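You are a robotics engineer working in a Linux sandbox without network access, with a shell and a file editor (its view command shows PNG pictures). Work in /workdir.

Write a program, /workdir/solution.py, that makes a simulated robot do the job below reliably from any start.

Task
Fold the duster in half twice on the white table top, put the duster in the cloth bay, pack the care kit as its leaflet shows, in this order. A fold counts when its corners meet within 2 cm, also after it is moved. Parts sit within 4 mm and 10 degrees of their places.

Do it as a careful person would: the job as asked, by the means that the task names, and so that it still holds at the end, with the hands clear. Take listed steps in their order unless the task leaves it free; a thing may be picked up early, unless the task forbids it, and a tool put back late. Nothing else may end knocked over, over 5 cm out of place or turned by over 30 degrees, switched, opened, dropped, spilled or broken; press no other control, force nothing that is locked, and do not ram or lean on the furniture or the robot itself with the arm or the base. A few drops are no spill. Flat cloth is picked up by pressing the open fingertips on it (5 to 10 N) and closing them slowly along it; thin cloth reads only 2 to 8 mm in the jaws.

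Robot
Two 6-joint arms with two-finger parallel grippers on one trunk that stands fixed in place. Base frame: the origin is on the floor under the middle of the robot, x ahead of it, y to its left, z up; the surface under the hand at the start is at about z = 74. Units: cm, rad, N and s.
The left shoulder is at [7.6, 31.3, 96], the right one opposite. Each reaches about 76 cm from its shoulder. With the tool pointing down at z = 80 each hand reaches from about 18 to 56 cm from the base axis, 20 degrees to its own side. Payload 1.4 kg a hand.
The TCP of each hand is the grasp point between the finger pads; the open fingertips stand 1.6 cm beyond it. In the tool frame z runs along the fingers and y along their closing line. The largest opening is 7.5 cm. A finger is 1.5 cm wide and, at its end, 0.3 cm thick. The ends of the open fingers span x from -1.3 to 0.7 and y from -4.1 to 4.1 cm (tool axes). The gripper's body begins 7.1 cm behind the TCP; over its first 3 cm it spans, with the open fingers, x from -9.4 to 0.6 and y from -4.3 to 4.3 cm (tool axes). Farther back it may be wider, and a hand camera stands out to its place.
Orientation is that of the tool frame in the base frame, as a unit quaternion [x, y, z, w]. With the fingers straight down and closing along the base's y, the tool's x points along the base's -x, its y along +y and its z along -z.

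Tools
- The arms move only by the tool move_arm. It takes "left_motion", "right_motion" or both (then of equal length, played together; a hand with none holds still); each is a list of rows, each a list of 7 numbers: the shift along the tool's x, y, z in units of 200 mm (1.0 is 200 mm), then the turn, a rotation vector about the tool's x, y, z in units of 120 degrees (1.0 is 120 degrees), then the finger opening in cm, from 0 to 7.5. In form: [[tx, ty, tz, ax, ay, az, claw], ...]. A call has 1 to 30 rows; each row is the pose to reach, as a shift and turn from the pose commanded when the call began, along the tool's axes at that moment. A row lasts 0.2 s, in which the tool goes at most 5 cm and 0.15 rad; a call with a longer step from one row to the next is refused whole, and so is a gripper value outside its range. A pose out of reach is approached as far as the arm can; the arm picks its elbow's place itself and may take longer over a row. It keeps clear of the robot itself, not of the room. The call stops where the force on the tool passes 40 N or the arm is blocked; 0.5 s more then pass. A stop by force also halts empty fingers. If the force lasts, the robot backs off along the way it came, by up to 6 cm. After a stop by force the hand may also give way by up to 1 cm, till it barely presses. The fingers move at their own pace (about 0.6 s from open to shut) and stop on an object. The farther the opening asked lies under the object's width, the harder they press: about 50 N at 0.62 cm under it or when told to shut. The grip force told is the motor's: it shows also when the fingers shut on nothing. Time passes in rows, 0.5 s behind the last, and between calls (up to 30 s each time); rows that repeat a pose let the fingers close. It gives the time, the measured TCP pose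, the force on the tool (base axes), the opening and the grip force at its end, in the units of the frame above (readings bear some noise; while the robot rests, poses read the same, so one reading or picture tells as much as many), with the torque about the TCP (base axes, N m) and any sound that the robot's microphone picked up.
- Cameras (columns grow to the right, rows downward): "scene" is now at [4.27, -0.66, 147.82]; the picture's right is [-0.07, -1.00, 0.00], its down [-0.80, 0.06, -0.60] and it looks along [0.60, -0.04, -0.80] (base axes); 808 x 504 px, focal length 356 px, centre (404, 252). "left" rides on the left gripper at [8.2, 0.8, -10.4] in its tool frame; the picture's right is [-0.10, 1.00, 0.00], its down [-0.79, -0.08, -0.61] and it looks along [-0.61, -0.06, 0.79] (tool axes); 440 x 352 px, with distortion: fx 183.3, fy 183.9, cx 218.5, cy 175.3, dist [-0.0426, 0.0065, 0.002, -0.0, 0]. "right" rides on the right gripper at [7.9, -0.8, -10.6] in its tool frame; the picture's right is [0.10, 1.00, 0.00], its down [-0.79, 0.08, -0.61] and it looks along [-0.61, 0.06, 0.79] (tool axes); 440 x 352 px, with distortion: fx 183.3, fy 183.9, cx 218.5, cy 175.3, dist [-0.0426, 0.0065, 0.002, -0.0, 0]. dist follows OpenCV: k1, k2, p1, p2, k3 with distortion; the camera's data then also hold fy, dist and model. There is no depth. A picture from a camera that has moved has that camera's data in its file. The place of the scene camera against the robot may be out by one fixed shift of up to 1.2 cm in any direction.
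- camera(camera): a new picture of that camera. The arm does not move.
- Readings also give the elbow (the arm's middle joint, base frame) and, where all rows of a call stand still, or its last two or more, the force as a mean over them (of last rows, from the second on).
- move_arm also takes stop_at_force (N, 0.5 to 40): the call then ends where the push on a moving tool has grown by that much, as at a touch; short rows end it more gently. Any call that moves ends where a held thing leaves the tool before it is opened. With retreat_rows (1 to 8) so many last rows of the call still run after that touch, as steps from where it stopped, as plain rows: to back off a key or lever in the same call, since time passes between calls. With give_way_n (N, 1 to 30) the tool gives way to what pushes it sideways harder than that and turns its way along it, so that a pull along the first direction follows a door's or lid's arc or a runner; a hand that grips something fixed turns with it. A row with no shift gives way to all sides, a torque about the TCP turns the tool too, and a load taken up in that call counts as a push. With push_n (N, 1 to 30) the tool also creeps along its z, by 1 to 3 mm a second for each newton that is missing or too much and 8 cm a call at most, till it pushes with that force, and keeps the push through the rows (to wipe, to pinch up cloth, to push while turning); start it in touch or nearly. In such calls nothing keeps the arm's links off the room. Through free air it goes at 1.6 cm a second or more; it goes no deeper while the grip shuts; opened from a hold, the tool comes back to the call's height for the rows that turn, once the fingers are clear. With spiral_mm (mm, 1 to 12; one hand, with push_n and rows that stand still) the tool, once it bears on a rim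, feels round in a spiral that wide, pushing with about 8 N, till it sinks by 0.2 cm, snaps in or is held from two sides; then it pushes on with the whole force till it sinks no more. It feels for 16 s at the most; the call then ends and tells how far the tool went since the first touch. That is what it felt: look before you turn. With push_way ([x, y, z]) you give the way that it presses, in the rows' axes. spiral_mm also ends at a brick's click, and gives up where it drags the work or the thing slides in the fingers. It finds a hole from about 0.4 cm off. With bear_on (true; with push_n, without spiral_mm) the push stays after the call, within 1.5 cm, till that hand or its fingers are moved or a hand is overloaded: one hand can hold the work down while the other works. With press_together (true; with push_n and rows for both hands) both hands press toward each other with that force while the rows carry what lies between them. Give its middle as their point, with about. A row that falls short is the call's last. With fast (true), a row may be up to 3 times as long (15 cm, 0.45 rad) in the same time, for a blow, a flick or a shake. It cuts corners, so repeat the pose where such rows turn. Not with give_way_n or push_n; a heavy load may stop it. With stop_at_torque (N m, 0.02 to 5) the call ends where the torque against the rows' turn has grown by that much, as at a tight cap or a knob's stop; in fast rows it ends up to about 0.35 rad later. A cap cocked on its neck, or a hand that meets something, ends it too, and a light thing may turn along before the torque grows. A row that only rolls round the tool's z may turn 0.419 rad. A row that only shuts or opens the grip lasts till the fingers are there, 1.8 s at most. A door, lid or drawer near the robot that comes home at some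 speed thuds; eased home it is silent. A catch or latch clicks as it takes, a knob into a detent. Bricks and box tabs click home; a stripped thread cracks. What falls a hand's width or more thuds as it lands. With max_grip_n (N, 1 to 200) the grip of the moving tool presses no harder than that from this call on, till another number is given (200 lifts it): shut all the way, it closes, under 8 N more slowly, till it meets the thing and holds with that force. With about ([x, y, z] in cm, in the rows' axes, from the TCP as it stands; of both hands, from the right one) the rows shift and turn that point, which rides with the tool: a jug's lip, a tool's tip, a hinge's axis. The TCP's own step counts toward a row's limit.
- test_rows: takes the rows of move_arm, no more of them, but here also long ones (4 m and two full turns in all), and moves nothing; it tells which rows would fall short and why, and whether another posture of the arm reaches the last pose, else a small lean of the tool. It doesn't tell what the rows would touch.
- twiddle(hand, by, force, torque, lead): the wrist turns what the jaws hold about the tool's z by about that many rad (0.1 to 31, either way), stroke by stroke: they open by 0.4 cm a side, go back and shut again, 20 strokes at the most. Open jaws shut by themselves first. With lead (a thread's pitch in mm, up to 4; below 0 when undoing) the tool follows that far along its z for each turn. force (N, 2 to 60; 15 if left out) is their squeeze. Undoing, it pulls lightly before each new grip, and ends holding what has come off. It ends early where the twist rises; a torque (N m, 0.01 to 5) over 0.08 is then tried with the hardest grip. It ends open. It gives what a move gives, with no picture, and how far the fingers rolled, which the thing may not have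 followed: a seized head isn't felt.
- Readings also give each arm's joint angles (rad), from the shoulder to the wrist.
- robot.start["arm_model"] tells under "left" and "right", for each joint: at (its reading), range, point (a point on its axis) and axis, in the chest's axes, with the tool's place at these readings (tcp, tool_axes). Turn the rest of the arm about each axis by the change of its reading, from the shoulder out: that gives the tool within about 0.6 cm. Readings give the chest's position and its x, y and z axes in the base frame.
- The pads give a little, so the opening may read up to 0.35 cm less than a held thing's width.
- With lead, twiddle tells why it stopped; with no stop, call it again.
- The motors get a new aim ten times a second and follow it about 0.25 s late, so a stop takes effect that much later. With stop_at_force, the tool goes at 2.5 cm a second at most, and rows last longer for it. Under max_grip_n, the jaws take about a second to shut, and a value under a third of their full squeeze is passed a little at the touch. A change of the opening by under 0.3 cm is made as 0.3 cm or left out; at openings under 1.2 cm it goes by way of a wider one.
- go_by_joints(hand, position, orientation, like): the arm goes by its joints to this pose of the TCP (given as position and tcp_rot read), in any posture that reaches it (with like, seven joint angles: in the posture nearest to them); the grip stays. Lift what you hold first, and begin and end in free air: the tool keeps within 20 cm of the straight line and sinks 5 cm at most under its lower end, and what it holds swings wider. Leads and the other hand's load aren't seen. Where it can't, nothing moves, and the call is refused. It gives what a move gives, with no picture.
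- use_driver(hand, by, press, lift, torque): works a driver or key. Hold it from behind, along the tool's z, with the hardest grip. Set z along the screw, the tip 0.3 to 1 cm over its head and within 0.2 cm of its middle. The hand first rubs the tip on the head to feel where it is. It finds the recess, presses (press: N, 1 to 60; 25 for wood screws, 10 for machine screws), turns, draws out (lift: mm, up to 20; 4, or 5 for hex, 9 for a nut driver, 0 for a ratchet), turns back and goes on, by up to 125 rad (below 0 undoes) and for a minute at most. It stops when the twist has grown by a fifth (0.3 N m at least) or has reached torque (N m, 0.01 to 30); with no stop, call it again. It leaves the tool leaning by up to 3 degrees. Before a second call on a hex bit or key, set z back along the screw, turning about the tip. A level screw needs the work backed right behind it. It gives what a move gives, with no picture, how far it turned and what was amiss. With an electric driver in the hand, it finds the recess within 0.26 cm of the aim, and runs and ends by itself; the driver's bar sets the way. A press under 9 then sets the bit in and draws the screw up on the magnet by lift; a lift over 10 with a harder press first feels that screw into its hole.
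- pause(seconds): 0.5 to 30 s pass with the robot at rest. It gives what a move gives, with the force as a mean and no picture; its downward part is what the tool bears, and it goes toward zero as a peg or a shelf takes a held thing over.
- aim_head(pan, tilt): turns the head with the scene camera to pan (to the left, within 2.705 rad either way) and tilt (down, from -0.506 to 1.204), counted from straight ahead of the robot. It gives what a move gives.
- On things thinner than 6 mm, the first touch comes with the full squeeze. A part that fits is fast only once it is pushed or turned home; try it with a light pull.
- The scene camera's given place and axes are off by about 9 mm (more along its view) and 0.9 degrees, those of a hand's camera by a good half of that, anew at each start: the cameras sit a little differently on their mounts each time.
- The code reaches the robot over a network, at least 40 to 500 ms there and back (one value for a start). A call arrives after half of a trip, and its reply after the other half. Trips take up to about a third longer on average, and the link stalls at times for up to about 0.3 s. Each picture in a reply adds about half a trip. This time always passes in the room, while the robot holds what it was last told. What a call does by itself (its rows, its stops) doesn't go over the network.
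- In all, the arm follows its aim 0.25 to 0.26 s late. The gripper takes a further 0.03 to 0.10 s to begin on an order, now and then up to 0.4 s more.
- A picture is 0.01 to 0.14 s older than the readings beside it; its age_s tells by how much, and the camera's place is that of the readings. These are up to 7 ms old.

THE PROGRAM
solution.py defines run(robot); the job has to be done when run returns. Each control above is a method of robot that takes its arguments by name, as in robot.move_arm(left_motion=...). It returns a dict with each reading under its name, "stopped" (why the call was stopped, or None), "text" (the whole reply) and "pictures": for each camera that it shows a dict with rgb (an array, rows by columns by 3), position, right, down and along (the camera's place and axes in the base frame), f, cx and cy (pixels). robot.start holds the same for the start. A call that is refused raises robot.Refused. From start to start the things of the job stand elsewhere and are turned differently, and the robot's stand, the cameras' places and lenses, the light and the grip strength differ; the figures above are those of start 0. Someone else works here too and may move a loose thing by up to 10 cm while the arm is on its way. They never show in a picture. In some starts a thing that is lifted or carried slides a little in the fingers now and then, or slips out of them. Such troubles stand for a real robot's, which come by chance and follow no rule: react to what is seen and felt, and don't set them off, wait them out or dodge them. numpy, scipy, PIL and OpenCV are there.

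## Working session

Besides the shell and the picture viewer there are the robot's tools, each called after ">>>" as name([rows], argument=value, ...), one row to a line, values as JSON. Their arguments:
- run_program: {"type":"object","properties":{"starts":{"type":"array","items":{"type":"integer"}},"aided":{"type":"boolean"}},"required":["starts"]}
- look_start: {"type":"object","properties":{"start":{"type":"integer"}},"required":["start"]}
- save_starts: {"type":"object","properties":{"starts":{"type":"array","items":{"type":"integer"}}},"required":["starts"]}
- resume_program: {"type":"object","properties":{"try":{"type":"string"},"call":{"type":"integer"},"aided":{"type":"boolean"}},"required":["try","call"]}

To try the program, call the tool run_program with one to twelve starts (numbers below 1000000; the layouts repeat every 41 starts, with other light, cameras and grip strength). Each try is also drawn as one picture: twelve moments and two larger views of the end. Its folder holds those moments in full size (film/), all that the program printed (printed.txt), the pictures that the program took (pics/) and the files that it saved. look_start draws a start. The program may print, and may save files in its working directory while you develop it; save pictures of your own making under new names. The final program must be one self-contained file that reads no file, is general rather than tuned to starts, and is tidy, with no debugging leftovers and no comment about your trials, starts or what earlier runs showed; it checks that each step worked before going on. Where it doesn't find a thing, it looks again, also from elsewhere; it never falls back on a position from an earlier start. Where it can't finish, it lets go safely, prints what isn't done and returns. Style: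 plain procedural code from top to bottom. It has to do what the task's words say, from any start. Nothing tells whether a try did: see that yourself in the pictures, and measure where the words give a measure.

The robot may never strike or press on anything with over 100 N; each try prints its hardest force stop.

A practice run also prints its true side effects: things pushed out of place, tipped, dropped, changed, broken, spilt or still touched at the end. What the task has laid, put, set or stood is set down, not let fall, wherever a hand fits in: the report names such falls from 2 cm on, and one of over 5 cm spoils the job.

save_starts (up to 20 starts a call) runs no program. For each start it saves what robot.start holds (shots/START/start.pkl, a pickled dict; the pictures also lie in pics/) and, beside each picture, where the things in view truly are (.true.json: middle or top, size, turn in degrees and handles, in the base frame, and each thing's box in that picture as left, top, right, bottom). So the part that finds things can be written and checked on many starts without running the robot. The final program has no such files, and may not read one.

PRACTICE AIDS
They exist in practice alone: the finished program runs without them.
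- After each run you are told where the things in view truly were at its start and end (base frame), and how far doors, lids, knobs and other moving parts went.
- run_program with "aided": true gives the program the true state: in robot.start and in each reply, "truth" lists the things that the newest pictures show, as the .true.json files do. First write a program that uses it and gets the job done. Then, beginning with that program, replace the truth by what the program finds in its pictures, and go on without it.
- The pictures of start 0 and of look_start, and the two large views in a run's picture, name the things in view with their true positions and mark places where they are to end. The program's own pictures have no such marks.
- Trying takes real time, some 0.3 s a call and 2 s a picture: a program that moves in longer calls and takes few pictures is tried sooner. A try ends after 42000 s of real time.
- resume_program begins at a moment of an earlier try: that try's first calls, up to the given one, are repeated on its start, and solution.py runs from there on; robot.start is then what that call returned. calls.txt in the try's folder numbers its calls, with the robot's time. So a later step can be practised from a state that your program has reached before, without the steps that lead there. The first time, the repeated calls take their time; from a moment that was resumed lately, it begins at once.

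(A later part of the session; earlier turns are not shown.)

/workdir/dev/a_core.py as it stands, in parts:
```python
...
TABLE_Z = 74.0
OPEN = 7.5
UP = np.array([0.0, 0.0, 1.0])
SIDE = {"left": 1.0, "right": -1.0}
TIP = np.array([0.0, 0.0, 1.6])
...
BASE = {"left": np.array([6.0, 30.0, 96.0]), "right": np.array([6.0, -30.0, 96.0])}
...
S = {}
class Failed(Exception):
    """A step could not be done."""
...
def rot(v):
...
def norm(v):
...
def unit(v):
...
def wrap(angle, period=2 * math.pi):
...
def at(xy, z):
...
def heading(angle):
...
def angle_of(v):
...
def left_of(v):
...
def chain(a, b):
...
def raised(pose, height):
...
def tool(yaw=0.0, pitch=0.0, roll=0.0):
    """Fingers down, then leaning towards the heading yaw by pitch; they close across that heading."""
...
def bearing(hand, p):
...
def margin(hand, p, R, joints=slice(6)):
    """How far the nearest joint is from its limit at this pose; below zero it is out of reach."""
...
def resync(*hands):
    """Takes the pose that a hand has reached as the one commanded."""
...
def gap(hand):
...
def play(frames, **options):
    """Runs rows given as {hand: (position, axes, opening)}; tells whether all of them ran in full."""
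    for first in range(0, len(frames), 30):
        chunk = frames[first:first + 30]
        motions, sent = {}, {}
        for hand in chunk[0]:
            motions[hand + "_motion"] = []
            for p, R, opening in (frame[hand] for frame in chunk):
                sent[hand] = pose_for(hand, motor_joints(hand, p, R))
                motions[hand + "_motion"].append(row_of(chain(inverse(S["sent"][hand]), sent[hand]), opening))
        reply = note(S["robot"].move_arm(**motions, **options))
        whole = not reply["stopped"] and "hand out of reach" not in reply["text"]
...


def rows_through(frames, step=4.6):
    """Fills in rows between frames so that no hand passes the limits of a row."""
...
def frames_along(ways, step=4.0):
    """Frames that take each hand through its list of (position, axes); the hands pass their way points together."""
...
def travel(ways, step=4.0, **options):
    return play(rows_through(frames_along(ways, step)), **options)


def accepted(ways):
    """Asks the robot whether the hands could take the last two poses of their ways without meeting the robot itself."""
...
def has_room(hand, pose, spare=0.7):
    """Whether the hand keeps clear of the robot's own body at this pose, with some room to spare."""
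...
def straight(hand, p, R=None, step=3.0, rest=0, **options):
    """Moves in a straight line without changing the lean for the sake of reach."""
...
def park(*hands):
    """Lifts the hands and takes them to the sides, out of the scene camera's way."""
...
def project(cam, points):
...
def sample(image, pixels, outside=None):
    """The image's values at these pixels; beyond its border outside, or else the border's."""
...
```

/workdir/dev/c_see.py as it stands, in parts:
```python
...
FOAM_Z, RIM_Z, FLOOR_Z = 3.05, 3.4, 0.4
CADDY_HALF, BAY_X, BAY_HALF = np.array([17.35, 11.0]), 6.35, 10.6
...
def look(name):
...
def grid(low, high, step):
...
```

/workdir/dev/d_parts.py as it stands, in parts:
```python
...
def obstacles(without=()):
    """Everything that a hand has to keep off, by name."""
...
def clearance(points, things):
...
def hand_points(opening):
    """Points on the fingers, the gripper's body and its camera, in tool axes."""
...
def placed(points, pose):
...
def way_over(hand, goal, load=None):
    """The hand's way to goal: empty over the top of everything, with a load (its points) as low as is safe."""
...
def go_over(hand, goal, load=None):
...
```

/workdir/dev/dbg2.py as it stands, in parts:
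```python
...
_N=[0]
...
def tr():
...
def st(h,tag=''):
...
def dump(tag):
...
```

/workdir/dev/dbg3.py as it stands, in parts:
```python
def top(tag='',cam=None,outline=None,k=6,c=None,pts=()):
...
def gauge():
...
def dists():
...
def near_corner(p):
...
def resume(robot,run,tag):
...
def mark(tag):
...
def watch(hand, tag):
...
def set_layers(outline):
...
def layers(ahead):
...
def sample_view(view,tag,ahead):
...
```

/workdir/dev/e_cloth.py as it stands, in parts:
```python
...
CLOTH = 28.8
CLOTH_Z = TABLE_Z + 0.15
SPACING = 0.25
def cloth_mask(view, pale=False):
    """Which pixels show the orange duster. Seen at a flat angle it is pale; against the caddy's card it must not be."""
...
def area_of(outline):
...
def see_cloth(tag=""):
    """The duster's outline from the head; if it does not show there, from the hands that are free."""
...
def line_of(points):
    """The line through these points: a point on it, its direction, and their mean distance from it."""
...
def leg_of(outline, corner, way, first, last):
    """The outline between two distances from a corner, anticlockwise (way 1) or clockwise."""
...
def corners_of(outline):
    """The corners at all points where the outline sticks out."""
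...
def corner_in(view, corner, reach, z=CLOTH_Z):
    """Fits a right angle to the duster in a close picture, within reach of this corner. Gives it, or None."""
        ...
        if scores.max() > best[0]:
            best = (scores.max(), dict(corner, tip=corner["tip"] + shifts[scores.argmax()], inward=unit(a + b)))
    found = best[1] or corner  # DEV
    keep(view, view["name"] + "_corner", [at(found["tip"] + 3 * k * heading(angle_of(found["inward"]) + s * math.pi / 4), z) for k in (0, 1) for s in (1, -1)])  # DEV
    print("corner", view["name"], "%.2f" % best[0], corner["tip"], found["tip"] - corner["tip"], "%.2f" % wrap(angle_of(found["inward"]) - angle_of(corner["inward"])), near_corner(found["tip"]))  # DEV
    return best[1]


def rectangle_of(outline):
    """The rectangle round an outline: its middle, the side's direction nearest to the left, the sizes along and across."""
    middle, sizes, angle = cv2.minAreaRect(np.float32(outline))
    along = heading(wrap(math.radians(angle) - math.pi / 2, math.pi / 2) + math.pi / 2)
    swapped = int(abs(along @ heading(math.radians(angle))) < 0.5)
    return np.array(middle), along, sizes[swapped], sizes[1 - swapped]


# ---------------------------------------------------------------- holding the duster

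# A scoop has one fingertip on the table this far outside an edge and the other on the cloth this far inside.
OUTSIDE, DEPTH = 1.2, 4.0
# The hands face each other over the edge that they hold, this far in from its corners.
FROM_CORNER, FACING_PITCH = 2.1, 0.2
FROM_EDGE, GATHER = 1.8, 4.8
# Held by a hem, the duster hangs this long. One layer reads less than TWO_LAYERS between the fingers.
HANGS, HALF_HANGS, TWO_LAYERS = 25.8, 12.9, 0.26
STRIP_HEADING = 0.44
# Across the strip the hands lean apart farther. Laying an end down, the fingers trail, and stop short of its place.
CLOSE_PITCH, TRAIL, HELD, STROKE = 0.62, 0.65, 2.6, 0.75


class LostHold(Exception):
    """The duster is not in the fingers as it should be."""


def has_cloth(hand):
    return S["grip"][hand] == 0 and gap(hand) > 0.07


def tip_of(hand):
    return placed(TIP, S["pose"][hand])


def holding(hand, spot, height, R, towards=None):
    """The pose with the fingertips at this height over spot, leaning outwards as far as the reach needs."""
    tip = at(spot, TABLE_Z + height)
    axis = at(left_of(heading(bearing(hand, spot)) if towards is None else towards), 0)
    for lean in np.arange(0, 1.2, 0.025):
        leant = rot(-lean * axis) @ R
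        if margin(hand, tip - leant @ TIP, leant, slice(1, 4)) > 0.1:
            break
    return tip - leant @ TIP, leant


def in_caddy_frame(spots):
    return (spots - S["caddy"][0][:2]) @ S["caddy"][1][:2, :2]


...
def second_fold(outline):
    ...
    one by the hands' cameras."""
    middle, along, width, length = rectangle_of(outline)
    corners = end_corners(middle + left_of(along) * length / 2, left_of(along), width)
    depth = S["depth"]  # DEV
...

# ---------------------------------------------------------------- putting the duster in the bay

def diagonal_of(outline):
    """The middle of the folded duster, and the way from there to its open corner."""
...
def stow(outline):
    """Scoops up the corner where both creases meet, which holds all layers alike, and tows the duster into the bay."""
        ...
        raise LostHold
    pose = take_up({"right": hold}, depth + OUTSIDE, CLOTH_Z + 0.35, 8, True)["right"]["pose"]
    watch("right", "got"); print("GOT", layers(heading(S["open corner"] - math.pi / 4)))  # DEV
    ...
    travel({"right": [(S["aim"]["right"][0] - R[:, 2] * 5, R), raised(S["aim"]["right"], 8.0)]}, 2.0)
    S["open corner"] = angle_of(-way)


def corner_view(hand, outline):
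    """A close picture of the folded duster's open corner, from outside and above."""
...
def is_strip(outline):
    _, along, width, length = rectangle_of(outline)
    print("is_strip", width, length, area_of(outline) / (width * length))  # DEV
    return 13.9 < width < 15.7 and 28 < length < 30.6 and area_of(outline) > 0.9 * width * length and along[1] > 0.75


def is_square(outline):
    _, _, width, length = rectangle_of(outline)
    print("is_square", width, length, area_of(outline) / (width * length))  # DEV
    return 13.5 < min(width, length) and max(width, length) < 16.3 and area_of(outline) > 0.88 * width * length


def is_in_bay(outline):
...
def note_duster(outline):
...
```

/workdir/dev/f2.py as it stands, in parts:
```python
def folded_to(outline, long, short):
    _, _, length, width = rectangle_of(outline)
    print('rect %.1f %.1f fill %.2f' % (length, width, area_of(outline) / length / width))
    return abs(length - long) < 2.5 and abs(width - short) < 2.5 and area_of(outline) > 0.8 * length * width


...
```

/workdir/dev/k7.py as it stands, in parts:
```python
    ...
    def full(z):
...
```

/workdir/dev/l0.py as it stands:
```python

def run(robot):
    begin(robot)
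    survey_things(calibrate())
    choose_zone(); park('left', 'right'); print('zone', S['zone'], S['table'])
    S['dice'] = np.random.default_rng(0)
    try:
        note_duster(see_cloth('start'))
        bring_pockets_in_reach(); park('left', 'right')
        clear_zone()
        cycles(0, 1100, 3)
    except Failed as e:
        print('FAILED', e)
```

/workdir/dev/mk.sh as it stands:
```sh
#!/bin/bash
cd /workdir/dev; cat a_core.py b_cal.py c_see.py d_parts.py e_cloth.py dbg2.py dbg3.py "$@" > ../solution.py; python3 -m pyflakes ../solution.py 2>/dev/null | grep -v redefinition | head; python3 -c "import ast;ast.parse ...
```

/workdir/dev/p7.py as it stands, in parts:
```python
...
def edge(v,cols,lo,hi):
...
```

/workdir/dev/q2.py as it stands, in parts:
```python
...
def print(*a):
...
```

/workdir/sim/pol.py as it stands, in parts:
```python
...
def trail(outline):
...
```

View /tmp/m.png

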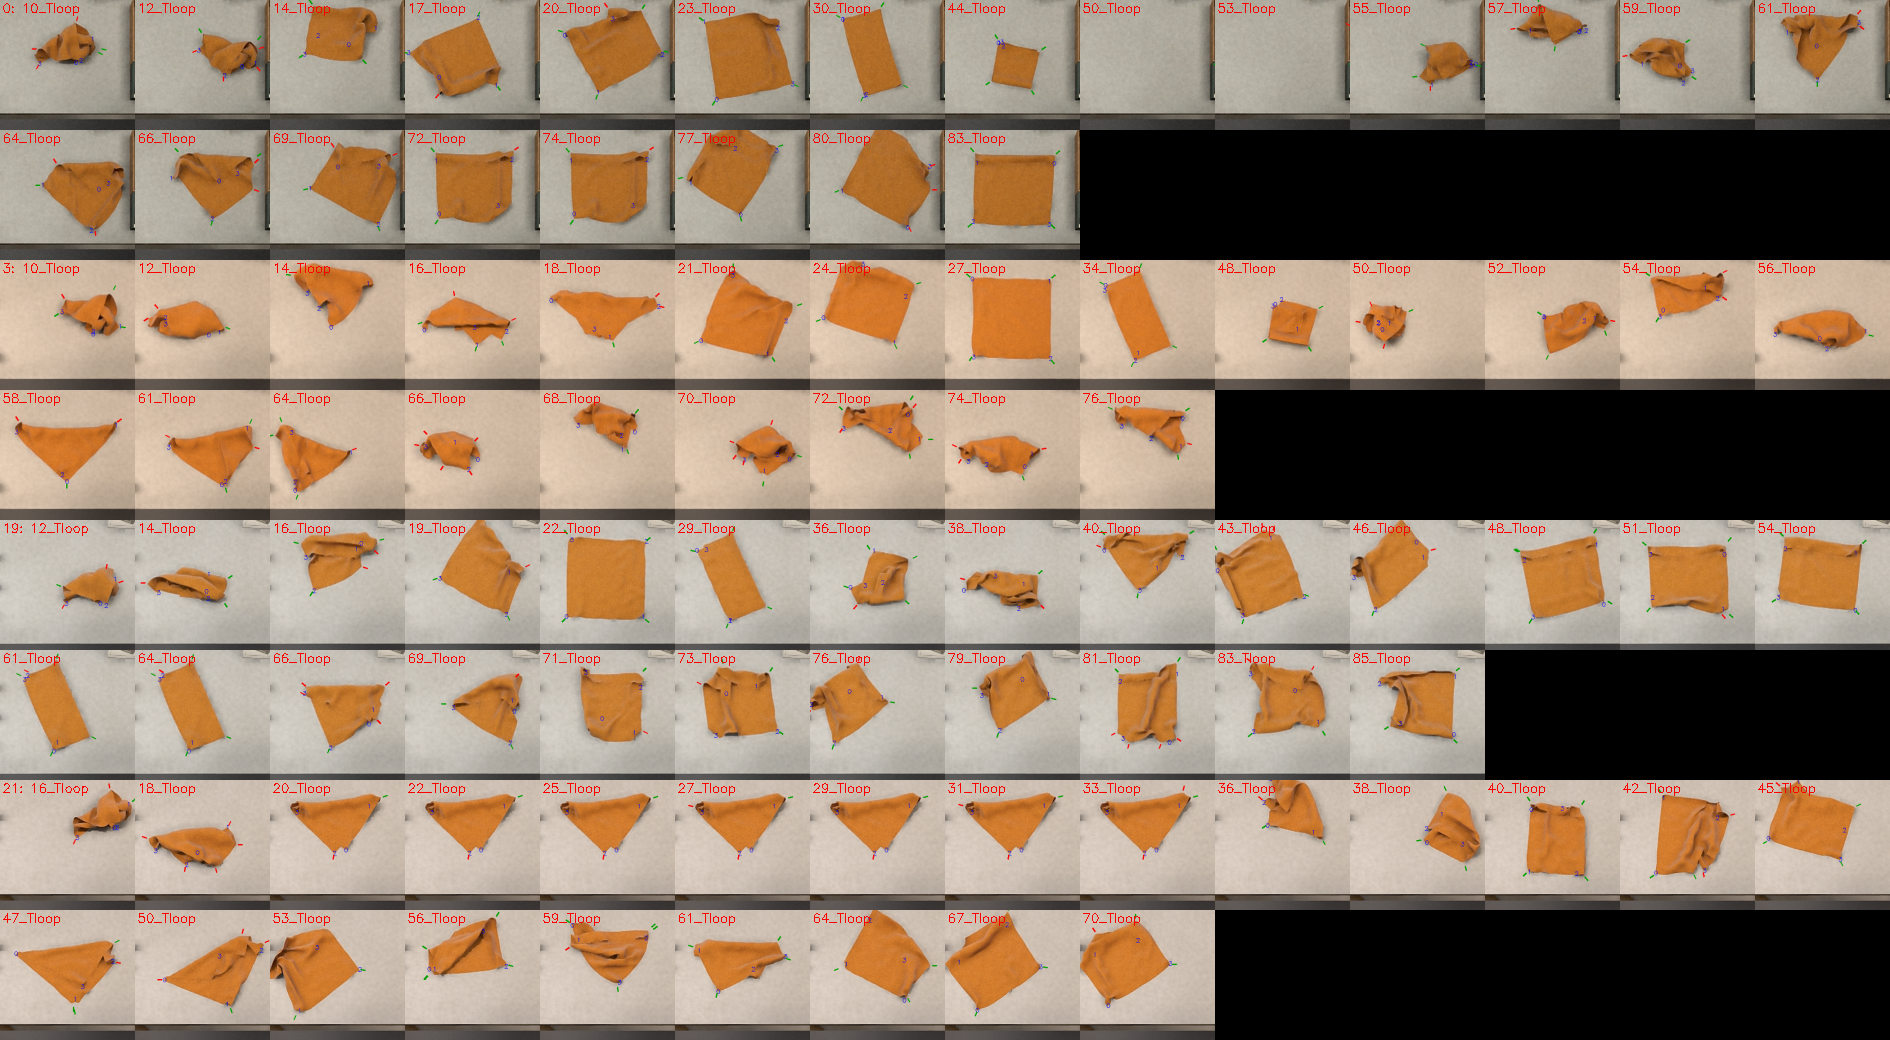

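```bash
cd /workdir/dev; cp e_cloth.py e_cloth_v7.py; cp a_core.py a_core_v7.py; grep -n "play(" b_cal.py c_see.py d_parts.py; python3 - <<'EOF'
import re
s=open('e_cloth.py').read()
head=s[:s.index('# ---------------------------------------------------------------- holding the duster')]
head=head.replace('''            best = (scores.max(), dict(corner, tip=corner["tip"] + shifts[scores.argmax()], inward=unit(a + b)))
''','''            shift = shifts[scores.argmax()]
            blunt = sample(inside, (shift + np.array([[0.45, 0.45], [0.8, 0.4], [0.4, 0.8]]) @ [a, b] - steps[0]) / 0.1).mean() < 0
            best = (scores.max(), dict(corner, tip=corner["tip"] + shift, inward=unit(a + b), blunt=blunt))
''').replace('''near_corner(found["tip"]))  # DEV''','''near_corner(found["tip"]), "BLUNT" * int(found.get("blunt", 0)))  # DEV''')
head=head.replace('''def rectangle_of(outline):
    """The rectangle round an outline: its middle, the side's direction nearest to the left, the sizes along and across."""
    middle, sizes, angle = cv2.minAreaRect(np.float32(outline))
    along = heading(wrap(math.radians(angle) - math.pi / 2, math.pi / 2) + math.pi / 2)
    swapped = int(abs(along @ heading(math.radians(angle))) < 0.5)
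    return np.array(middle), along, sizes[swapped], sizes[1 - swapped]
''','''def rectangle_of(outline):
    """The rectangle round an outline: its middle, its long side's heading (ahead or to the right), length and width."""
    middle, sizes, angle = cv2.minAreaRect(np.float32(outline))
    angle = wrap(math.radians(angle + 90 * (sizes[1] > sizes[0])) + math.pi / 4, math.pi) - math.pi / 4
    return np.array(middle), angle, max(sizes), min(sizes)


def openness(outline):
    return area_of(outline) / CLOTH ** 2
''')
body='''# ---------------------------------------------------------------- holding the duster

# A scoop has one fingertip on the table this far outside an edge and the other on the cloth this far inside.
OUTSIDE, DEPTH = 1.2, 4.0
# The hands face each other over the edge that they hold, this far in from its corners.
FROM_CORNER = 1.4
# Held by a hem, the duster hangs this long. One layer reads less than TWO_LAYERS between the fingers.
HANGS, TWO_LAYERS = 25.8, 0.26
# Laying an end down, the fingers trail by this angle and stop this far short of its place.
TRAIL, HELD = 0.65, 2.6


class LostHold(Exception):
    """The duster is not in the fingers as it should be."""


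def has_cloth(hand):
    return S["grip"][hand] == 0 and gap(hand) > 0.07


def tip_of(hand):
    return placed(TIP, S["pose"][hand])


def between_hands():
    return (tip_of("left") - tip_of("right"))[:2]


def holding(hand, spot, height, R, towards=None):
    """The pose with the fingertips at this height over spot, leaning outwards as far as the reach needs."""
    tip = at(spot, TABLE_Z + height)
    axis = at(left_of(heading(bearing(hand, spot)) if towards is None else towards), 0)
    for lean in np.arange(0, 1.2, 0.025):
        leant = rot(-lean * axis) @ R
        if margin(hand, tip - leant @ TIP, leant, slice(1, 4)) > 0.1:
            break
    return tip - leant @ TIP, leant


def pitch_for(span):
    """How far two hands that face each other lean apart, with their fingertips this far from each other."""
    return max(0.22, 1.12 - 0.045 * span)


def facing(end, ahead, span, stations):
    """The ways of both hands, facing each other across a line that runs ahead to end, through stations: how far
    short of that end, how high, and how much the fingers trail."""
    along = left_of(ahead)
    return {hand: [holding(hand, end + side * span / 2 * along - short * ahead, height,
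                           rot(at(along * sum(trail), 0)) @ tool(angle_of(-side * along), pitch_for(span)), ahead)
                   for short, height, *trail in stations] for hand, side in SIDE.items()}


def abreast(stations, span):
    """The same over the zone, through stations (how far from its near end, how high)."""
    return facing(S["zone"], heading(0), span, [(-x, height) for x, height in stations])


def in_caddy_frame(spots):
    return (spots - S["caddy"][0][:2]) @ S["caddy"][1][:2, :2]


def level_at(spot):
    """How high over the table the duster rests at this spot."""
    x, y = in_caddy_frame(spot)
    if abs(x) > CADDY_HALF[0] or abs(y) > CADDY_HALF[1]:
        return 0.0
    return FLOOR_Z if x > BAY_X - BAY_HALF else FOAM_Z


def cloth_obstacles():
    """What a hand has to keep off when it reaches for the duster, which may lie on the caddy or in its bay."""
    things = obstacles(("duster", "caddy", "bay"))
    pieces = [(-11, 0, 6.35, 11, FOAM_Z - 0.6)] + [(BAY_X + 10.8 * x, 10.8 * y, 0.5 + 10.5 * abs(y), 0.5 + 10.5 * abs(x), RIM_Z)
                                                   for x, y in ((1, 0), (-1, 0), (0, 1), (0, -1))]
    for k, (x, y, half_x, half_y, height) in enumerate(pieces):
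        things[k] = (chain(S["caddy"], (np.array([x, y, 0]), np.eye(3))), np.array([half_x, half_y, height]), False)
    return things


def pinching(hand, spot, yaws, pitch):
    """The first pose with both fingertips on spot, closing across one of yaws and clear of everything; or None."""
    things = cloth_obstacles()
    for yaw in yaws:
        for lean in sorted(pitch + np.arange(-0.7, 0.6, 0.1), key=lambda lean: abs(lean - pitch - 0.01)):
            R = tool(yaw, lean)
            pose = (at(spot, TABLE_Z + level_at(spot) + 0.7 * abs(math.sin(lean))) - R @ TIP, R)
            if -0.55 < lean < 0.75 and min(margin(hand, *raised(pose, up)) for up in (0, 5)) > 0.08 and \\
                    clearance(placed(hand_points(5.5), raised(pose, 0.3)), things) > 0.6 and has_room(hand, pose):
                return pose
    return None


def hold_at(hand, spot, yaws, pitch, corner=None, inward=(0.0, 0.0)):
    """A plan for a pinch, or None if the hand cannot get there. The hand's camera will aim it by the corner, and the
    finger on the inward side will keep its place."""
    pose = pinching(hand, spot, yaws, pitch)
    return pose and {"pose": pose, "spot": spot, "yaws": np.array(yaws), "pitch": pitch, "corner": corner,
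                     "inward": np.array(inward)}


def corner_hold(hand, corner, way, pitch, top_only=False):
    """The plan for scooping up the edge that leaves a corner anticlockwise (way 1) or clockwise; or only its top layer."""
    along, inward = (heading(angle_of(corner["inward"]) + turn * way) for turn in (-math.pi / 4, math.pi / 4))
    spot = corner["tip"] + (along * 2.1 + inward * 3.1 if top_only else along * FROM_CORNER + inward * (DEPTH - OUTSIDE) / 2)
    return hold_at(hand, spot, angle_of(along) + np.array([0, 0.25, -0.25]), pitch, corner, inward * (not top_only))


def fit_together(holds):
    """Whether both hands can take their holds, and the poses a little higher, without meeting each other."""
    if not all(holds.values()):
        return False
    poses = {hand: holds[hand]["pose"] for hand in SIDE}
    clouds = [placed(hand_points(5.5), pose) for pose in poses.values()]
    nearer = 0.5 * unit(poses["right"][0] - poses["left"][0])
    ways = {hand: [(poses[hand][0] + nearer * side * inward + UP * up, poses[hand][1])
                   for inward, up in ((-20, 6), (1, 4), (1, 0.5))] for hand, side in SIDE.items()}
    return cKDTree(clouds[0]).query(clouds[1])[0].min() > 2.5 and accepted(ways)


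def approach(goals):
    """Takes the empty hands over everything to these poses; one after the other if they meet on the way."""
    ways = {hand: way_over(hand, goal) for hand, goal in goals.items()}
    if not travel({hand: way[:1] * (max(map(len, ways.values())) - len(way)) + way for hand, way in ways.items()}):
        park(*goals)
        if not all(go_over(hand, goal) for hand, goal in sorted(goals.items(), key=lambda pair: -pair[1][0][0])):
            raise LostHold


def press(frames, force):
    """Runs the rows with the fingertips pressed on what lies under them."""
    down = np.mean([R.T @ -UP for _, R, _ in frames[0].values()], 0)
    return play(frames, push_n=force, push_way=[float(v) for v in unit(down)])


def bear_evenly(poses, opening, force):
    """Presses the open fingertips down at these poses and rolls the hands till both tips bear alike. A pressed arm
    gives outwards and along its fingers, so it is drawn back by as much."""
    shifts = {hand: 0.018 * (BASE[hand] - p)[:2] - 1.3 * R[:2, 2] for hand, (p, R) in poses.items()}
    turns = {hand: at(0.025 * left_of(heading(bearing(hand, p))), 0) for hand, (p, R) in poses.items()}
    gains, levers = {hand: 0.02 for hand in poses}, {hand: 0.0 for hand in poses}
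    for rows in (7, 3, 3, 3, 3, 3):
        press([{hand: (S["aim"][hand][0] + at(shifts[hand] * share, -0.04 * (k + 1)),
                       rot(turns[hand] * share) @ S["aim"][hand][1], opening) for hand in poses}
               for k, share in enumerate(np.linspace(0, 1, rows) if rows > 3 else np.ones(rows))], force)
        bearing_well = []
        for hand, pose in poses.items():
            axis = unit(np.cross(pose[1][:, 1], UP))
            twist, load = axis @ S["last"][hand + "_wrist_torque"], S["last"][hand + "_ft_force"][2]
            lever = np.clip(100 * twist / max(load, 3.0) / (opening / 2), -1, 1)
            gains[hand] *= 0.55 if lever * levers[hand] < -0.1 else 1.0
            shifts[hand], turns[hand] = 0.5 * (placed(TIP, pose) - tip_of(hand))[:2], gains[hand] * lever * axis
            levers[hand] = lever
            bearing_well.append(abs(lever) < 0.45 and load > 0.7 * force)
            print("   bear", hand, "%.2f" % lever, load, -2 * shifts[hand])  # DEV
        if all(bearing_well):
            return


def closing(hand, inward, openings, thickness):
    """The hand's poses while its fingers close. The inner finger keeps its place on a cloth this thick, and the hand
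    rolls so that the outer one stays on the table."""
    p, R = S["aim"][hand]
    inner = np.array([0, np.sign(R[:2, 1] @ inward) / 2, 0])
    rolls = [math.asin(min(thickness / max(now, 0.1), 0.3)) for now in openings]
    axes = [rot(at(left_of(inward) * (rolls[0] - roll), 0)) @ R for roll in rolls]
    return [(p + R @ (TIP + inner * openings[0]) - leant @ (TIP + inner * now) - UP * 0.04 * (k + 1), leant, float(now))
            for k, (now, leant) in enumerate(zip(openings, axes))]


def pinch(holds, opening, force, thickness):
    """Pinches up the cloth as planned and lifts it a little."""
    poses = {hand: hold["pose"] for hand, hold in holds.items()}
    if not play(rows_through([{hand: (*raised(pose, up), opening) for hand, pose in poses.items()} for up in (3.0, 1.2, 0.8)], 3.0)):
        raise LostHold
    behind = {hand: np.clip(S["aim"][hand][0] - S["pose"][hand][0], -0.8, 0.8) for hand in poses}
    play([{hand: (p + behind[hand] * [1, 1, 0.5] + UP * 0.5, R, opening) for hand, (p, R) in poses.items()}] * 2)
    bear_evenly(poses, opening, force)
    down = {hand: tip_of(hand) - placed(TIP, pose) for hand, pose in poses.items()}  # DEV
    for share in (1, 0, 0):
        opening = min(opening, max(map(gap, poses)))
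        openings = [opening] + list(np.arange(opening - 0.4, 0.5, -0.4)) + [0] * 2
        rows = [closing(hand, holds[hand]["inward"], openings, thickness * share) for hand in poses]
        if press([dict(zip(poses, frame)) for frame in zip(*rows)], force):
            break
    S["grip"].update({hand: 0 for hand in poses})
    got = {hand: tip_of(hand) - placed(TIP, pose) for hand, pose in poses.items()}  # DEV
    play(rows_through([{hand: (*raised(S["aim"][hand], 4.0), 0) for hand in poses}] * 2, 2.0))
    resync(*poses)
    for hand in poses: print("   pinch", hand, placed(TIP, poses[hand])[:2], "down", down[hand], "got", got[hand], "gap", gap(hand), near_corner(tip_of(hand)[:2]))  # DEV


def aimed(hand, hold, thickness, exact):
    """The same plan after a look with the hand's camera; None if the duster is no longer there, or its corner is
    not found and the aim has to be exact."""
    view, corner, spot = look(hand), hold["corner"], hold["spot"]
    z = CLOTH_Z + thickness / 3 + level_at(spot)
    seen = corner and corner_in(view, corner, 2.5, z)
    if seen is None:
        pixels = project(view, np.column_stack([grid(spot - 3.5, spot + 3.5, 0.5), np.full(225, z)]))
        covered = sample(np.float32(cloth_mask(view, True)), pixels, 0).sum()
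        return hold if covered >= 0.15 * sample(view["free"], pixels, 0).sum() and not exact else None
    turn = wrap(angle_of(seen["inward"]) - angle_of(corner["inward"]))
    R = rot([0, 0, turn])[:2, :2]
    return hold_at(hand, seen["tip"] + R @ (spot - corner["tip"]), hold["yaws"] + turn, hold["pitch"], seen, R @ hold["inward"])


def hovering(hold):
    """The pose over a hold from which the hand's camera also sees its corner."""
    p, R = hold["pose"]
    return p + at(0.3 * (hold["corner"]["tip"] - hold["spot"]) if hold["corner"] else (0, 0), 5.0), R


def take_up(holds, opening=DEPTH + OUTSIDE, force=6, thickness=0.0, exact=False):
    """The hands go to their holds and pinch up the duster; one that gets nothing tries again. Gives the holds taken."""
    S["grip"].update({hand: opening for hand in holds})
    approach({hand: hovering(hold) for hand, hold in holds.items()})
    hands = list(holds)
    for _ in range(3):
        holds = dict(holds, **{hand: aimed(hand, holds[hand], thickness, exact) for hand in hands})
        if not all(holds.values()):
            break
        pinch({hand: holds[hand] for hand in hands}, opening, force, thickness)
        hands = [hand for hand in holds if not has_cloth(hand)]
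        if not hands:
            return holds
        opening += 0.6 * (not exact)
        play([{hand: (*hovering(holds[hand]), opening) for hand in hands}] * 3)
    raise LostHold


def carry_cloth(ways, step=3.0):
    """Takes the hands that hold the duster along their ways. After a stop they go on if they still hold it."""
    frames = rows_through(frames_along(ways, step))
    for _ in range(4):
        if play(frames) or not all(map(has_cloth, ways)):
            break
        nearest = np.argmin([sum(norm(frame[hand][0] - S["pose"][hand][0]) for hand in ways) for frame in frames])
        frames = frames[min(nearest + 2, len(frames) - 1):]
    if not all(has_cloth(hand) and norm(way[-1][0] - S["pose"][hand][0]) < 8 for hand, way in ways.items()):
        raise LostHold


def let_go(*hands, wide=3.0):
    """Opens the fingers close over the table and lifts them off the cloth."""
    play([{hand: (*raised(S["aim"][hand], 0.05 * k), wide * min(k, 5) / 5) for hand in hands} for k in range(1, 7)])
    travel({hand: [raised(S["aim"][hand], 7.0)] for hand in hands}, step=2.5)


def withdraw():
    """Takes both hands up and apart, then out of the head's view."""
    near = {hand: S["aim"][hand] for hand in SIDE if abs(S["aim"][hand][0][1]) < 40}
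    if near:
        travel({hand: [(p + [max(0.0, 28 - p[0]), 8 * SIDE[hand], 7], R)] for hand, (p, R) in near.items()})
    park("left", "right")


def trailing_way(hand):
    """A way that lifts the duster off the table and draws it across the zone, so that its farthest corner trails."""
    side, here = SIDE[hand], tip_of(hand)[:2]
    first, last = S["zone"] + [7, -16 * side], S["zone"] + [12, 18 * side]
    way = [(here, 8 + 2 * level_at(here)), (0.6 * here + 0.4 * (S["zone"] + [12, 0]), 28), (first + [2, 6 * side], 39), (first, 39),
           (0.9 * first + 0.1 * last, 34), (0.1 * first + 0.9 * last, 4), (last, 2)]
    return [holding(hand, spot, height, tool(-0.7 * side, 0.3)) for spot, height in way]


def lay_aside():
    """After a mishap: lays down in the zone what a hand still holds, and takes the hands away."""
    resync(*SIDE)
    holders = [hand for hand in SIDE if has_cloth(hand)]
    high = any(tip_of(hand)[2] > TABLE_Z + 8 for hand in holders)
    if len(holders) == 2 and high:
        travel(abreast([(2, 20), (20, 2)], max(11.0, norm(between_hands()) - 1)))
    for hand in SIDE:
        if hand not in holders:
            S["grip"][hand] = 3.0
            if S["aim"][hand][0][2] < 97 or abs(S["aim"][hand][0][1]) < 40:
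                straight(hand, S["aim"][hand][0] + [0, 6 * SIDE[hand], 6])
            park(hand)
    if len(holders) == 1 and high:
        travel({holders[0]: trailing_way(holders[0])})
    if holders:
        travel({hand: [raised(S["aim"][hand], min(0.0, TABLE_Z + level_at(tip_of(hand)[:2]) + 2 - tip_of(hand)[2]))]
                for hand in holders})
        let_go(*holders)
    withdraw()


# ---------------------------------------------------------------- spreading the duster

def hanging_stations(x):
    """Stations that lift the duster from where the hands hold it till it hangs free at x."""
    here = (tip_of("left") + tip_of("right"))[0] / 2 - S["zone"][0]
    return [(0.85 * here + 0.15 * x, 13), (0.4 * here + 0.6 * x, 25), (x, HANGS + 4)]


def lay_out(span, length=None):
    """Lifts the duster by both hands and lays it down going away from the robot, so that its lower end trails.
    If it is not known how it hangs, the hands first draw it taut."""
    carry_cloth(abreast(hanging_stations(-4), span))
    while span - norm(between_hands()) < 1.2 and span < 40 and not length:
        span += 2.5
        carry_cloth(abreast([(-4, HANGS + 4)], span))
    if not length:
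        span = norm(between_hands())
        length = HANGS - 6 * (span > 31)
    print("taut at", round(norm(between_hands()), 1), gap("left"), gap("right"), tr())  # DEV
    carry_cloth(abreast([(-4, length + 1.5), (-2, length - 1), (length + 1.5, 2.2)], span))
    let_go("left", "right")
    S["trailing"] = S["zone"]


def edge_holds(corners, top_only, way=1):
    """The plans for both hands at the corners of an edge that faces the robot (way 1) or away from it."""
    pitch = pitch_for(norm(corners["left"]["tip"] - corners["right"]["tip"]) - 2 * FROM_CORNER)
    return {hand: corner_hold(hand, corner, way * SIDE[hand], pitch, top_only) for hand, corner in corners.items()}


def by_edge(outline, corners):
    """Hangs the duster by the corners of an edge. If that is a whole hem, it is folded in half; else laid out."""
    top_only = openness(outline) < 0.6
    holds = edge_holds(corners, top_only)
    if not fit_together(holds):
        return False
    top("edge", pts=[hold["spot"] for hold in holds.values()], outline=outline); print("EDGE", top_only)  # DEV
    if not top_only and norm(corners["left"]["tip"] - corners["right"]["tip"]) > 27.6: mark("edge%d" % _N[0])  # DEV
    seen = [hold["corner"] for hold in take_up(holds).values()]
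    length = norm(seen[0]["tip"] - seen[1]["tip"])
    whole = not top_only and length > CLOTH - 0.9 and not any(corner.get("blunt", True) for corner in seen)
    print("   edge %.2f" % length, whole, gap("left"), gap("right"))  # DEV
    if not (whole and max(map(gap, SIDE)) < TWO_LAYERS and first_fold()):
        lay_out(length - 2 * (2.1 if top_only else FROM_CORNER) - 0.3, HANGS)
    return True


def turn_out(near, far, holds, mirrored):
    """The near hand takes a corner, the other one the edge beside it. They hang the duster and lay it out sideways,
    so that the corner's other edge comes to face the robot."""
    take_up(holds)
    side, span = SIDE[near], np.clip(norm(between_hands()), 17.0, 19.5)
    across, out = heading(-0.44 * side), heading(1.13 * side)
    inner = np.array([max(30.0, S["zone"][0] + 3), max(-10.0, S["table"][1] - 7) if near == "left" else 10.0])
    start, way = (inner - out * 2, out) if mirrored else (inner + out * (HANGS + 3), -out)

    def ways(stations):
        return {near: [holding(near, spot, height, tool(angle_of(across), 0.3)) for spot, height in stations],
                far: [holding(far, spot + span * across, max(height, 3.5), tool(bearing(far, spot + span * across)))
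                      for spot, height in stations]}

    carry_cloth({hand: [raised(S["aim"][hand], 8.0)] for hand in SIDE})
    carry_cloth(ways([(start + 8 * way + [2, 0], HANGS + 6), (start, HANGS + 6)]))
    stations = ((0, HANGS + 1.5), (2, HANGS - 1), (HANGS + 1, 3.5), (HANGS + 4, 0.8))
    carry_cloth(ways([(start + way * gone, height) for gone, height in stations]))
    let_go(*SIDE, wide=5.0)
    S["trailing"] = start


def by_corner(outline, corner, way):
    """Takes a square corner and the straight edge that leaves it this way round."""
    leg = leg_of(outline, corner, way, 0, 26)
    near, far = sorted(SIDE, key=lambda hand: SIDE[hand] * (leg[81] - corner["tip"])[1])
    at_corner = corner_hold(near, corner, way, 0.3, openness(outline) < 0.6)
    for k in (81, 89, 73, 95) if at_corner else ():
        spot = leg[k] + 3.0 * way * left_of(unit(leg[k + 8] - leg[k - 8]))
        holds = {near: at_corner, far: hold_at(far, spot, bearing(far, spot) + np.array([0, 0.5, -0.5, 1, -1]), 0.0)}
        if fit_together(holds):
            top("turn", pts=[hold["spot"] for hold in holds.values()], outline=outline); print("TURN", near, way)  # DEV
            turn_out(near, far, holds, way != SIDE[near])
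            return True
    return False


def end_hold(hand, end, other):
    """The plan for pinching a point that sticks out, facing the other hand."""
    along = other - end["tip"]
    inward = unit(end["inward"] + 0.3 * unit(along))
    return hold_at(hand, end["tip"] + 2.7 * inward, [angle_of(inward + weight * unit(along)) for weight in (0.5, 2, 9)],
                   pitch_for(norm(along) - 4))


def by_ends(outline, left, right):
    """Takes two points that stick out and lays the duster out between them."""
    holds = {"left": end_hold("left", left, right["tip"]), "right": end_hold("right", right, left["tip"])}
    if not fit_together(holds):
        return False
    top("ends", pts=[hold["spot"] for hold in holds.values()], outline=outline); print("ENDS")  # DEV
    take_up(holds)
    lay_out(max(norm(between_hands()) - 1, 15.0))
    return True


def by_point(outline, edge, inward):
    """One hand takes the top layer near the border and draws the duster across the zone. The other one takes the
    corner that trails, and both lay it out."""
    for hand in sorted(SIDE, key=lambda hand: norm(edge - BASE[hand][:2]) + 15 * SIDE[hand] * inward[1]):
        hold = hold_at(hand, edge + 4.2 * inward, angle_of(inward) + np.array([0, 0.5, -0.5, math.pi, 1, -1]), 0.1)
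        if hold:
            break
    else:
        return False
    top("trail", pts=[hold["spot"]], outline=outline); print("TRAIL")  # DEV
    take_up({hand: hold}, 4.6)
    carry_cloth({hand: trailing_way(hand)}, 3.5)
    other, held = "left" if hand == "right" else "right", tip_of(hand)[:2]
    tail = max(corners_of(see_cloth("tail")), key=lambda end: norm(end["tip"] - held), default=None)
    hold = tail and norm(tail["tip"] - held) > 18 and end_hold(other, tail, held)
    if hold and gap(hand) < 0.45:
        take_up({other: hold})
        lay_out(max(norm(between_hands()) - 1, 15.0))
    else:
        let_go(hand)
        S["trailing"] = tail["tip"] if tail else S["zone"]
    return True


def ways_to_spread(outline):
    """What the duster might be taken by: (merit, the step, its arguments)."""
    corners, middle, is_open, found = corners_of(outline), outline.mean(0), openness(outline) > 0.4, []
    for first in corners:
        from_tail, flaw = norm(first["tip"] - S["trailing"]), min(first["flaw"], 1.5)
        found.append((8 + 25 * (not is_open) + 0.5 * norm(first["tip"] - middle) - 0.2 * from_tail - 2 * flaw, by_point,
                      (first["tip"], unit(first["inward"] + unit(middle - first["tip"])))))
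        for way in (1, -1):
            rough = line_of(leg_of(outline, first, way, 1, 21))[2]
            if flaw < 1 and rough < 0.55 and is_open:
                found.append((39 - 8 * flaw - 0.3 * from_tail - 10 * rough, by_corner, (first, way)))
        for second in corners:
            between, along = first["tip"] - second["tip"], (second["index"] - first["index"]) % len(outline) * SPACING
            length, flaws = norm(between), (flaw, min(second["flaw"], 1.5))
            if unit(between)[1] > 0.5 and length > 17:
                found.append((min(length, 28) - 4 * sum(flaws) - 0.3 * (first["tip"] + second["tip"] - 2 * middle)[0],
                              by_ends, (first, second)))
                if max(flaws) < 1.1 and 24.5 < length < CLOTH + 1.2 and 21 < along < length + 1.5 and openness(outline) > 0.45:
                    merit = 50 if length > CLOTH - 1.2 else 40 - 15 * (S["last step"] is by_edge)
                    found.append((merit - sum(flaws), by_edge, ({"left": first, "right": second},)))
    for k in range(0, len(outline), 16):
        found.append((0.0, by_point, (outline[k - 4], left_of(unit(outline[k] - outline[k - 8])))))
    return found


def spread_more(outline, chance):
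    """Makes the most promising step towards a duster that hangs by one hem; chance varies the choice."""
    for _, step, arguments in sorted(ways_to_spread(outline), key=lambda way: chance * S["dice"].normal() - way[0]):
        if step(outline, *arguments):
            S["last step"] = step
            return
    raise Failed("the duster lies out of reach")


# ---------------------------------------------------------------- folding

# How far short of the far end, and how high, the hands pass as they lay half of the duster down and turn back over it.
FOLDING = [(10.5, 20), (15, 17.3), (18.3, 14.5), (16, 11), (13, 9.2), (9.5, 6.3, 0.3 * TRAIL)]


def end_corners(end, outward, width):
    """By hand, the corners of an end of this width as they should be."""
    along = left_of(outward) * np.sign(outward[0])
    return {hand: {"tip": end + side * width / 2 * along, "inward": unit(-outward - side * along)} for hand, side in SIDE.items()}


def far_corners(end, width, z):
    """By hand, the corners of the end that lies on the table, as the hands' cameras show them."""
    return {hand: corner_in(look(hand), corner, 4.0, z) for hand, corner in end_corners(end, heading(0), width).items()}


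def slip_off(way, *hands):
    """Lets go of what was laid down going this way: the upper fingers open, then the lower ones slide out."""
    start, frames = {hand: S["aim"][hand] for hand in hands}, []
    steps = [(opening, 0, 0) for opening in (0.7, 1.4, 2.0, 2.0)] + [(2.0, ahead, 0) for ahead in np.arange(0.7, 5.0, 0.7)]
    for opening, ahead, up in steps + [(2.0, 5.3, 1.0), (2.0, 5.3, 3.5)]:
        frames.append({})
        for hand, (p, R) in start.items():
            tip = placed(TIP, (p, R)) + R[:, 1] * np.sign(R[:2, 1] @ -way) * opening / 2 + at(way * ahead, up)
            frames[-1][hand] = (*holding(hand, tip[:2], tip[2] - TABLE_Z, R), opening)
    play(frames)


def lay_on(end, ahead, span, height):
    """Lays the end that the hands hold on the far end."""
    carry_cloth(facing(end, ahead, span, [(HELD + 3.5, height + 2.3, TRAIL), (HELD + 0.8, height + 0.5, TRAIL)]
                       + [(HELD, height, TRAIL)] * 2), 1.2)
    for hand in SIDE: watch(hand, "down"); print(S["pose"][hand][1][:, 2], "tip-end", ((tip_of(hand)[:2] - end) @ np.array([ahead, left_of(ahead)]).T), span / 2)  # DEV
    slip_off(ahead, *SIDE)


def first_fold():
    """With a hem in the hands: hangs the duster, lays its lower half down towards the robot and the hem on its far
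    end. Tells whether that end came to lie flat; if not, the hands still hold the duster."""
    span, end = CLOTH - 2 * FROM_CORNER - 0.3, np.array([max(42.5, S["zone"][0] + 14.5), S["zone"][1]])
    for _ in range(3):
        carry_cloth(abreast(hanging_stations(end[0] + 7 - S["zone"][0]), span))
        carry_cloth(facing(end, heading(0), span, [(-7, HANGS + 1.5), (-1, HANGS - 0.5), (4, 23)] + FOLDING), 1.5)
        far = far_corners(end, CLOTH, CLOTH_Z)
        between = all(corner and not corner["blunt"] for corner in far.values()) and far["left"]["tip"] - far["right"]["tip"]
        print("FAR", between, norm(between), tr())  # DEV
        if abs(norm(between) - CLOTH) < 0.7:
            end, ahead = (far["left"]["tip"] + far["right"]["tip"]) / 2, -left_of(unit(between))
            lay_on(end, ahead, span, 1.1)
            S["folds"] = 1
            samples1(end, ahead)  # DEV
            return True
    return False


def turn_strip(outline):
    """Presses both hands on the duster that is folded once and turns it on the table till it points ahead."""
    middle, first, _, _ = rectangle_of(outline)
    goal, frames = S["zone"] + [17, -1], []
    for share in np.linspace(0, 1, 20):
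        angle, centre = first * (1 - share), middle + share * (goal - middle)
        frames.append({hand: (*holding(hand, centre - side * 9 * heading(angle), 0.5, rot([-0.3 * side * math.cos(angle), 0, 0])
                                       @ tool(angle + 0.455 - 0.925 * side)), 0) for hand, side in SIDE.items()})
    S["grip"].update({hand: 0 for hand in SIDE})
    approach({hand: raised(frames[0][hand], 4.0) for hand in SIDE})
    play(rows_through([{hand: (p + UP * up, R, 0) for hand, (p, R, _) in frames[0].items()} for up in (1.5, 0.3, 0.3)], 2.0))
    press(frames[:1] * 5 + frames + frames[-1:] * 2, 4)
    for hand in SIDE: st(hand, "turned"); watch(hand, "turned")  # DEV
    travel({hand: [raised(S["aim"][hand], 4.0)] for hand in SIDE}, 2.0)


def second_fold(outline):
    """Folds the strip into a square: scoops up its near end, draws the strip into reach, and lays that end on the far
    one by the hands' cameras."""
    middle, angle, length, width = rectangle_of(outline)
    holds = edge_holds(end_corners(middle - heading(angle) * length / 2, -heading(angle), width), False)
    if not all(holds.values()):
        raise LostHold
    thickness = S["thickness"]  # DEV
    take_up(holds, thickness=thickness, exact=True)
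    for hand in SIDE: watch(hand, "got")  # DEV
    span, here = width - 2 * FROM_CORNER - 0.3, (tip_of("left") + tip_of("right"))[:2] / 2
    end = np.array([max(43.0, S["table"][0] - 18), S["zone"][1]])
    carry_cloth(facing(here, heading(angle), span, [(0, 4), (-3, 13)]), 2.0)
    carry_cloth(facing(end, heading(0), span, [(7, 21)] + FOLDING), 1.5)
    far = far_corners(end, width, CLOTH_Z + 0.2)
    print("far", far, layers(heading(0)))  # DEV
    if not all(far.values()):
        raise LostHold
    ahead = -left_of(unit(far["left"]["tip"] - far["right"]["tip"]))
    end = far["left"]["tip"] - left_of(ahead) * (width / 2 + 0.4)
    lay_on(end, ahead, span, 1.3)
    S["folds"], S["open corner"] = 2, angle_of(ahead) + math.pi / 4
    samples2(end, ahead, width)  # DEV


'''
tail=s[s.index('# ---------------------------------------------------------------- putting the duster in the bay'):]
tail=tail.replace('''    middle, along, width, length = rectangle_of(outline)
    S["open corner"] += wrap(angle_of(along) + math.pi / 4 - S["open corner"], math.pi / 2)''','''    middle, angle, length, width = rectangle_of(outline)
    S["open corner"] += wrap(angle + math.pi / 4 - S["open corner"], math.pi / 2)''')
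tail=tail.replace('depth + OUTSIDE, CLOTH_Z + 0.35, 8, True)','depth + OUTSIDE, 8, 0.55, True)')
tail=tail.replace('''    _, along, width, length = rectangle_of(outline)
    print("is_strip"''','''    _, _, length, width = rectangle_of(outline)
    print("is_strip"''').replace(' and along[1] > 0.75','')
tail=tail.replace('''    _, _, width, length = rectangle_of(outline)
    print("is_square"''','''    _, _, length, width = rectangle_of(outline)
    print("is_square"''').replace('13.5 < min(width, length) and max(width, length) < 16.3 and area_of(outline) > 0.88','13.5 < width and length < 16.3 and area_of(outline) > 0.84')
tail=tail.replace('''    S["open corner"] = angle_of(-way)''','''    S["folds"], S["open corner"] = 3, angle_of(-way)''')
open('e_cloth.py','w').write(head+body+tail)
a=open('a_core.py').read()
a=a.replace('''tells whether all of them ran in full."""
    for first in''','''tells whether all of them ran in full."""
    frames = rows_through(frames)
    for first in''').replace("return play(rows_through(frames_along(ways, step)), **options)","return play(frames_along(ways, step), **options)")
open('a_core.py','w').write(a)
EOF
cat >> dbg3.py <<'EOF'
def strip_err(ahead):
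    if not tr(): return
    C=np.array(tr()[0]); A=np.array([[*ahead,0],[*left_of(ahead),0],[0,0,1]]); Q=(C-C.mean(0))@A.T
    o=np.argsort(-Q[:,1]); out=[]
    for pair in (o[:2],o[2:]):
        b,t=sorted(pair,key=lambda i:C[i,2]); out.append('(%.1f %.1f %.1f)'%tuple(Q[t]-Q[b]))
    return ' '.join(out)
def side_view(hand,corner,ahead,yaw,pitch,tag):
    S['grip'][hand]=OPEN
    R=tool(yaw,pitch); cam=R@np.array([8.0,0,-12.1])
    ok=travel({hand:[holding(hand,corner+heading(yaw)*(1.5),2.6,R)]})
    view=look(hand); S['far']=(corner,ahead); sample_view(view,tag,ahead)
def samples1(end,ahead):
    S.pop('layers',None)
    watch('left','released'); watch('right','released'); print('FOLDED',strip_err(ahead))
    if not S.get('sample'): return
    travel({hand:[raised(S['aim'][hand],2)] for hand in SIDE})
    for hand,side in SIDE.items():
        c=end+left_of(ahead)*side*CLOTH/2
        if clearance(placed(hand_points(OPEN),holding(hand,c,2.6,tool(angle_of(ahead)-side*2.0,0.5))),cloth_obstacles())>1:
            side_view(hand,c,ahead,angle_of(ahead)-side*2.0,0.5,'one'+hand)
def samples2(end,ahead,width):
    watch('left','released'); print('RELEASED',layers(ahead))
    if not S.get('sample'): return
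    travel({hand:[(S['aim'][hand][0]+[0,-10*(hand=='right'),2+4*(hand=='right')],S['aim'][hand][1])] for hand in SIDE})
    c=end+left_of(ahead)*(width/2+0.4)
    side_view('left',c,ahead,angle_of(ahead)-2.25,0.55,'two')
EOF
python3 - <<'EOF'
s=open('/workdir/dev/dbg3.py').read()
open('/workdir/dev/dbg3.py','w').write(s)
EOF
cat > m0.py <<'EOF'

def cycles(limit, most=9, upto=3):
    t0, chance, done = S['last']['time'], 0.0, 0
    S.setdefault('trailing', S['zone']); S.setdefault('last step', None); S.setdefault('folds', 0)
    S.setdefault('variant', int(abs(S['table'][0]) * 100)); S['sample'] = True
    losses = 0
    while S['last']['time'] < t0 + limit and done < most:
        try:
            withdraw()
            outline = see_cloth('loop')
            pickle.dump((outline, tr(), gauge()), open('o%03d.pkl' % _N[0], 'wb'))
            note_duster(outline)
            folds = S['folds'] if losses < 3 else 0
            middle, angle, length, width = rectangle_of(outline)
            if folds == 3:
                print('INBAY', is_in_bay(outline), is_square(outline))
                sample_view(corner_view('right', outline), 'bay', heading(S['open corner'] - math.pi / 4)); park('right')
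                S['folds'], done = 0, done + 1
                S['trailing'] = sum(diagonal_of(outline))
            elif folds == 2 and is_square(outline):
                mark('packet%d' % _N[0])
                sample_view(corner_view('left', outline), 'packet', heading(S['open corner'] - math.pi / 4)); park('left')
                stow(outline)
            elif folds == 1 and is_strip(outline) and abs(angle) > 0.45:
                print('HALF', strip_err(heading(angle + math.pi / 2))); mark('half%d' % _N[0])
                turn_strip(outline)
            elif folds == 1 and is_strip(outline):
                set_layers(outline); print('STRIP', angle, strip_err(heading(angle + math.pi / 2))); mark('strip%d' % _N[0])
                S['variant'] += 1; S['thickness'] = (0.55, 0.55, 0.0)[S['variant'] % 3]; print('THICK', S['thickness'])
                second_fold(outline)
            else:
                if S['folds']:
                    print('REJECTED', S['folds'], dists()); chance = 0.0
                    S['trailing'] = sum(diagonal_of(outline)) if S['folds'] == 2 else middle + left_of(heading(angle)) * width / 2 - heading(angle) * length / 2
                S['folds'] = 0
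                chance += 0.5
                spread_more(outline, chance + 4 * losses)
            losses = 0
        except LostHold:
            import traceback
            print('LOST', gap('left'), gap('right'), [f.name for f in traceback.extract_tb(__import__('sys').exc_info()[2])][1:]); lay_aside(); losses += 1
EOF
sed -i 's/cycles(0, 1100, 3)/cycles(700, 2)/' l0.py
cat > m1.py <<'EOF'

def run(robot):
    import glob
    t = round(robot.start['time'], 1)
    run_, tag = {334.3: ('077_start19', 'flat22'), 464.9: ('077_start3', 'flat27'), 314.3: ('077_start8', 'flat22'), 379.5: ('077_start5', 'flat22'), 407.5: ('077_start0', 'flat23')}[t]
    resume(robot, run_, tag)
    cycles(260, 1)
EOF
for r in 19:334.3 3:464.9 8:314.3 5:379.5 0:407.5; do grep -n "${r#*:}" ../runs/077_start${r%%:*}/calls.txt | head -3; done; ./mk.sh m0.py m1.py; grep -n "def begin" -A16 b_cal.py
```

```text
d_parts.py:586:        play(rows_through([{hand: (p + lag, R, 0.0)} for p, R in way[1:]]))
258:258 334.3 s pause
259:259 334.3 s test_rows
296:296 464.9 s pause
215:215 314.3 s pause
216:216 314.3 s test_rows
215:215 379.5 s pause
224:224 407.5 s pause
149:def begin(robot):
150-    S.clear()
151-    S.update(robot=robot, read={}, pose={}, sent={}, aim={}, grip={hand: OPEN for hand in SIDE},
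152-             fix={hand: arm_fix(hand, np.zeros(15), np.zeros(2)) for hand in SIDE})
153-    S["own gripper"] = {}
154-    note(robot.start)
155-    resync("left", "right")
```

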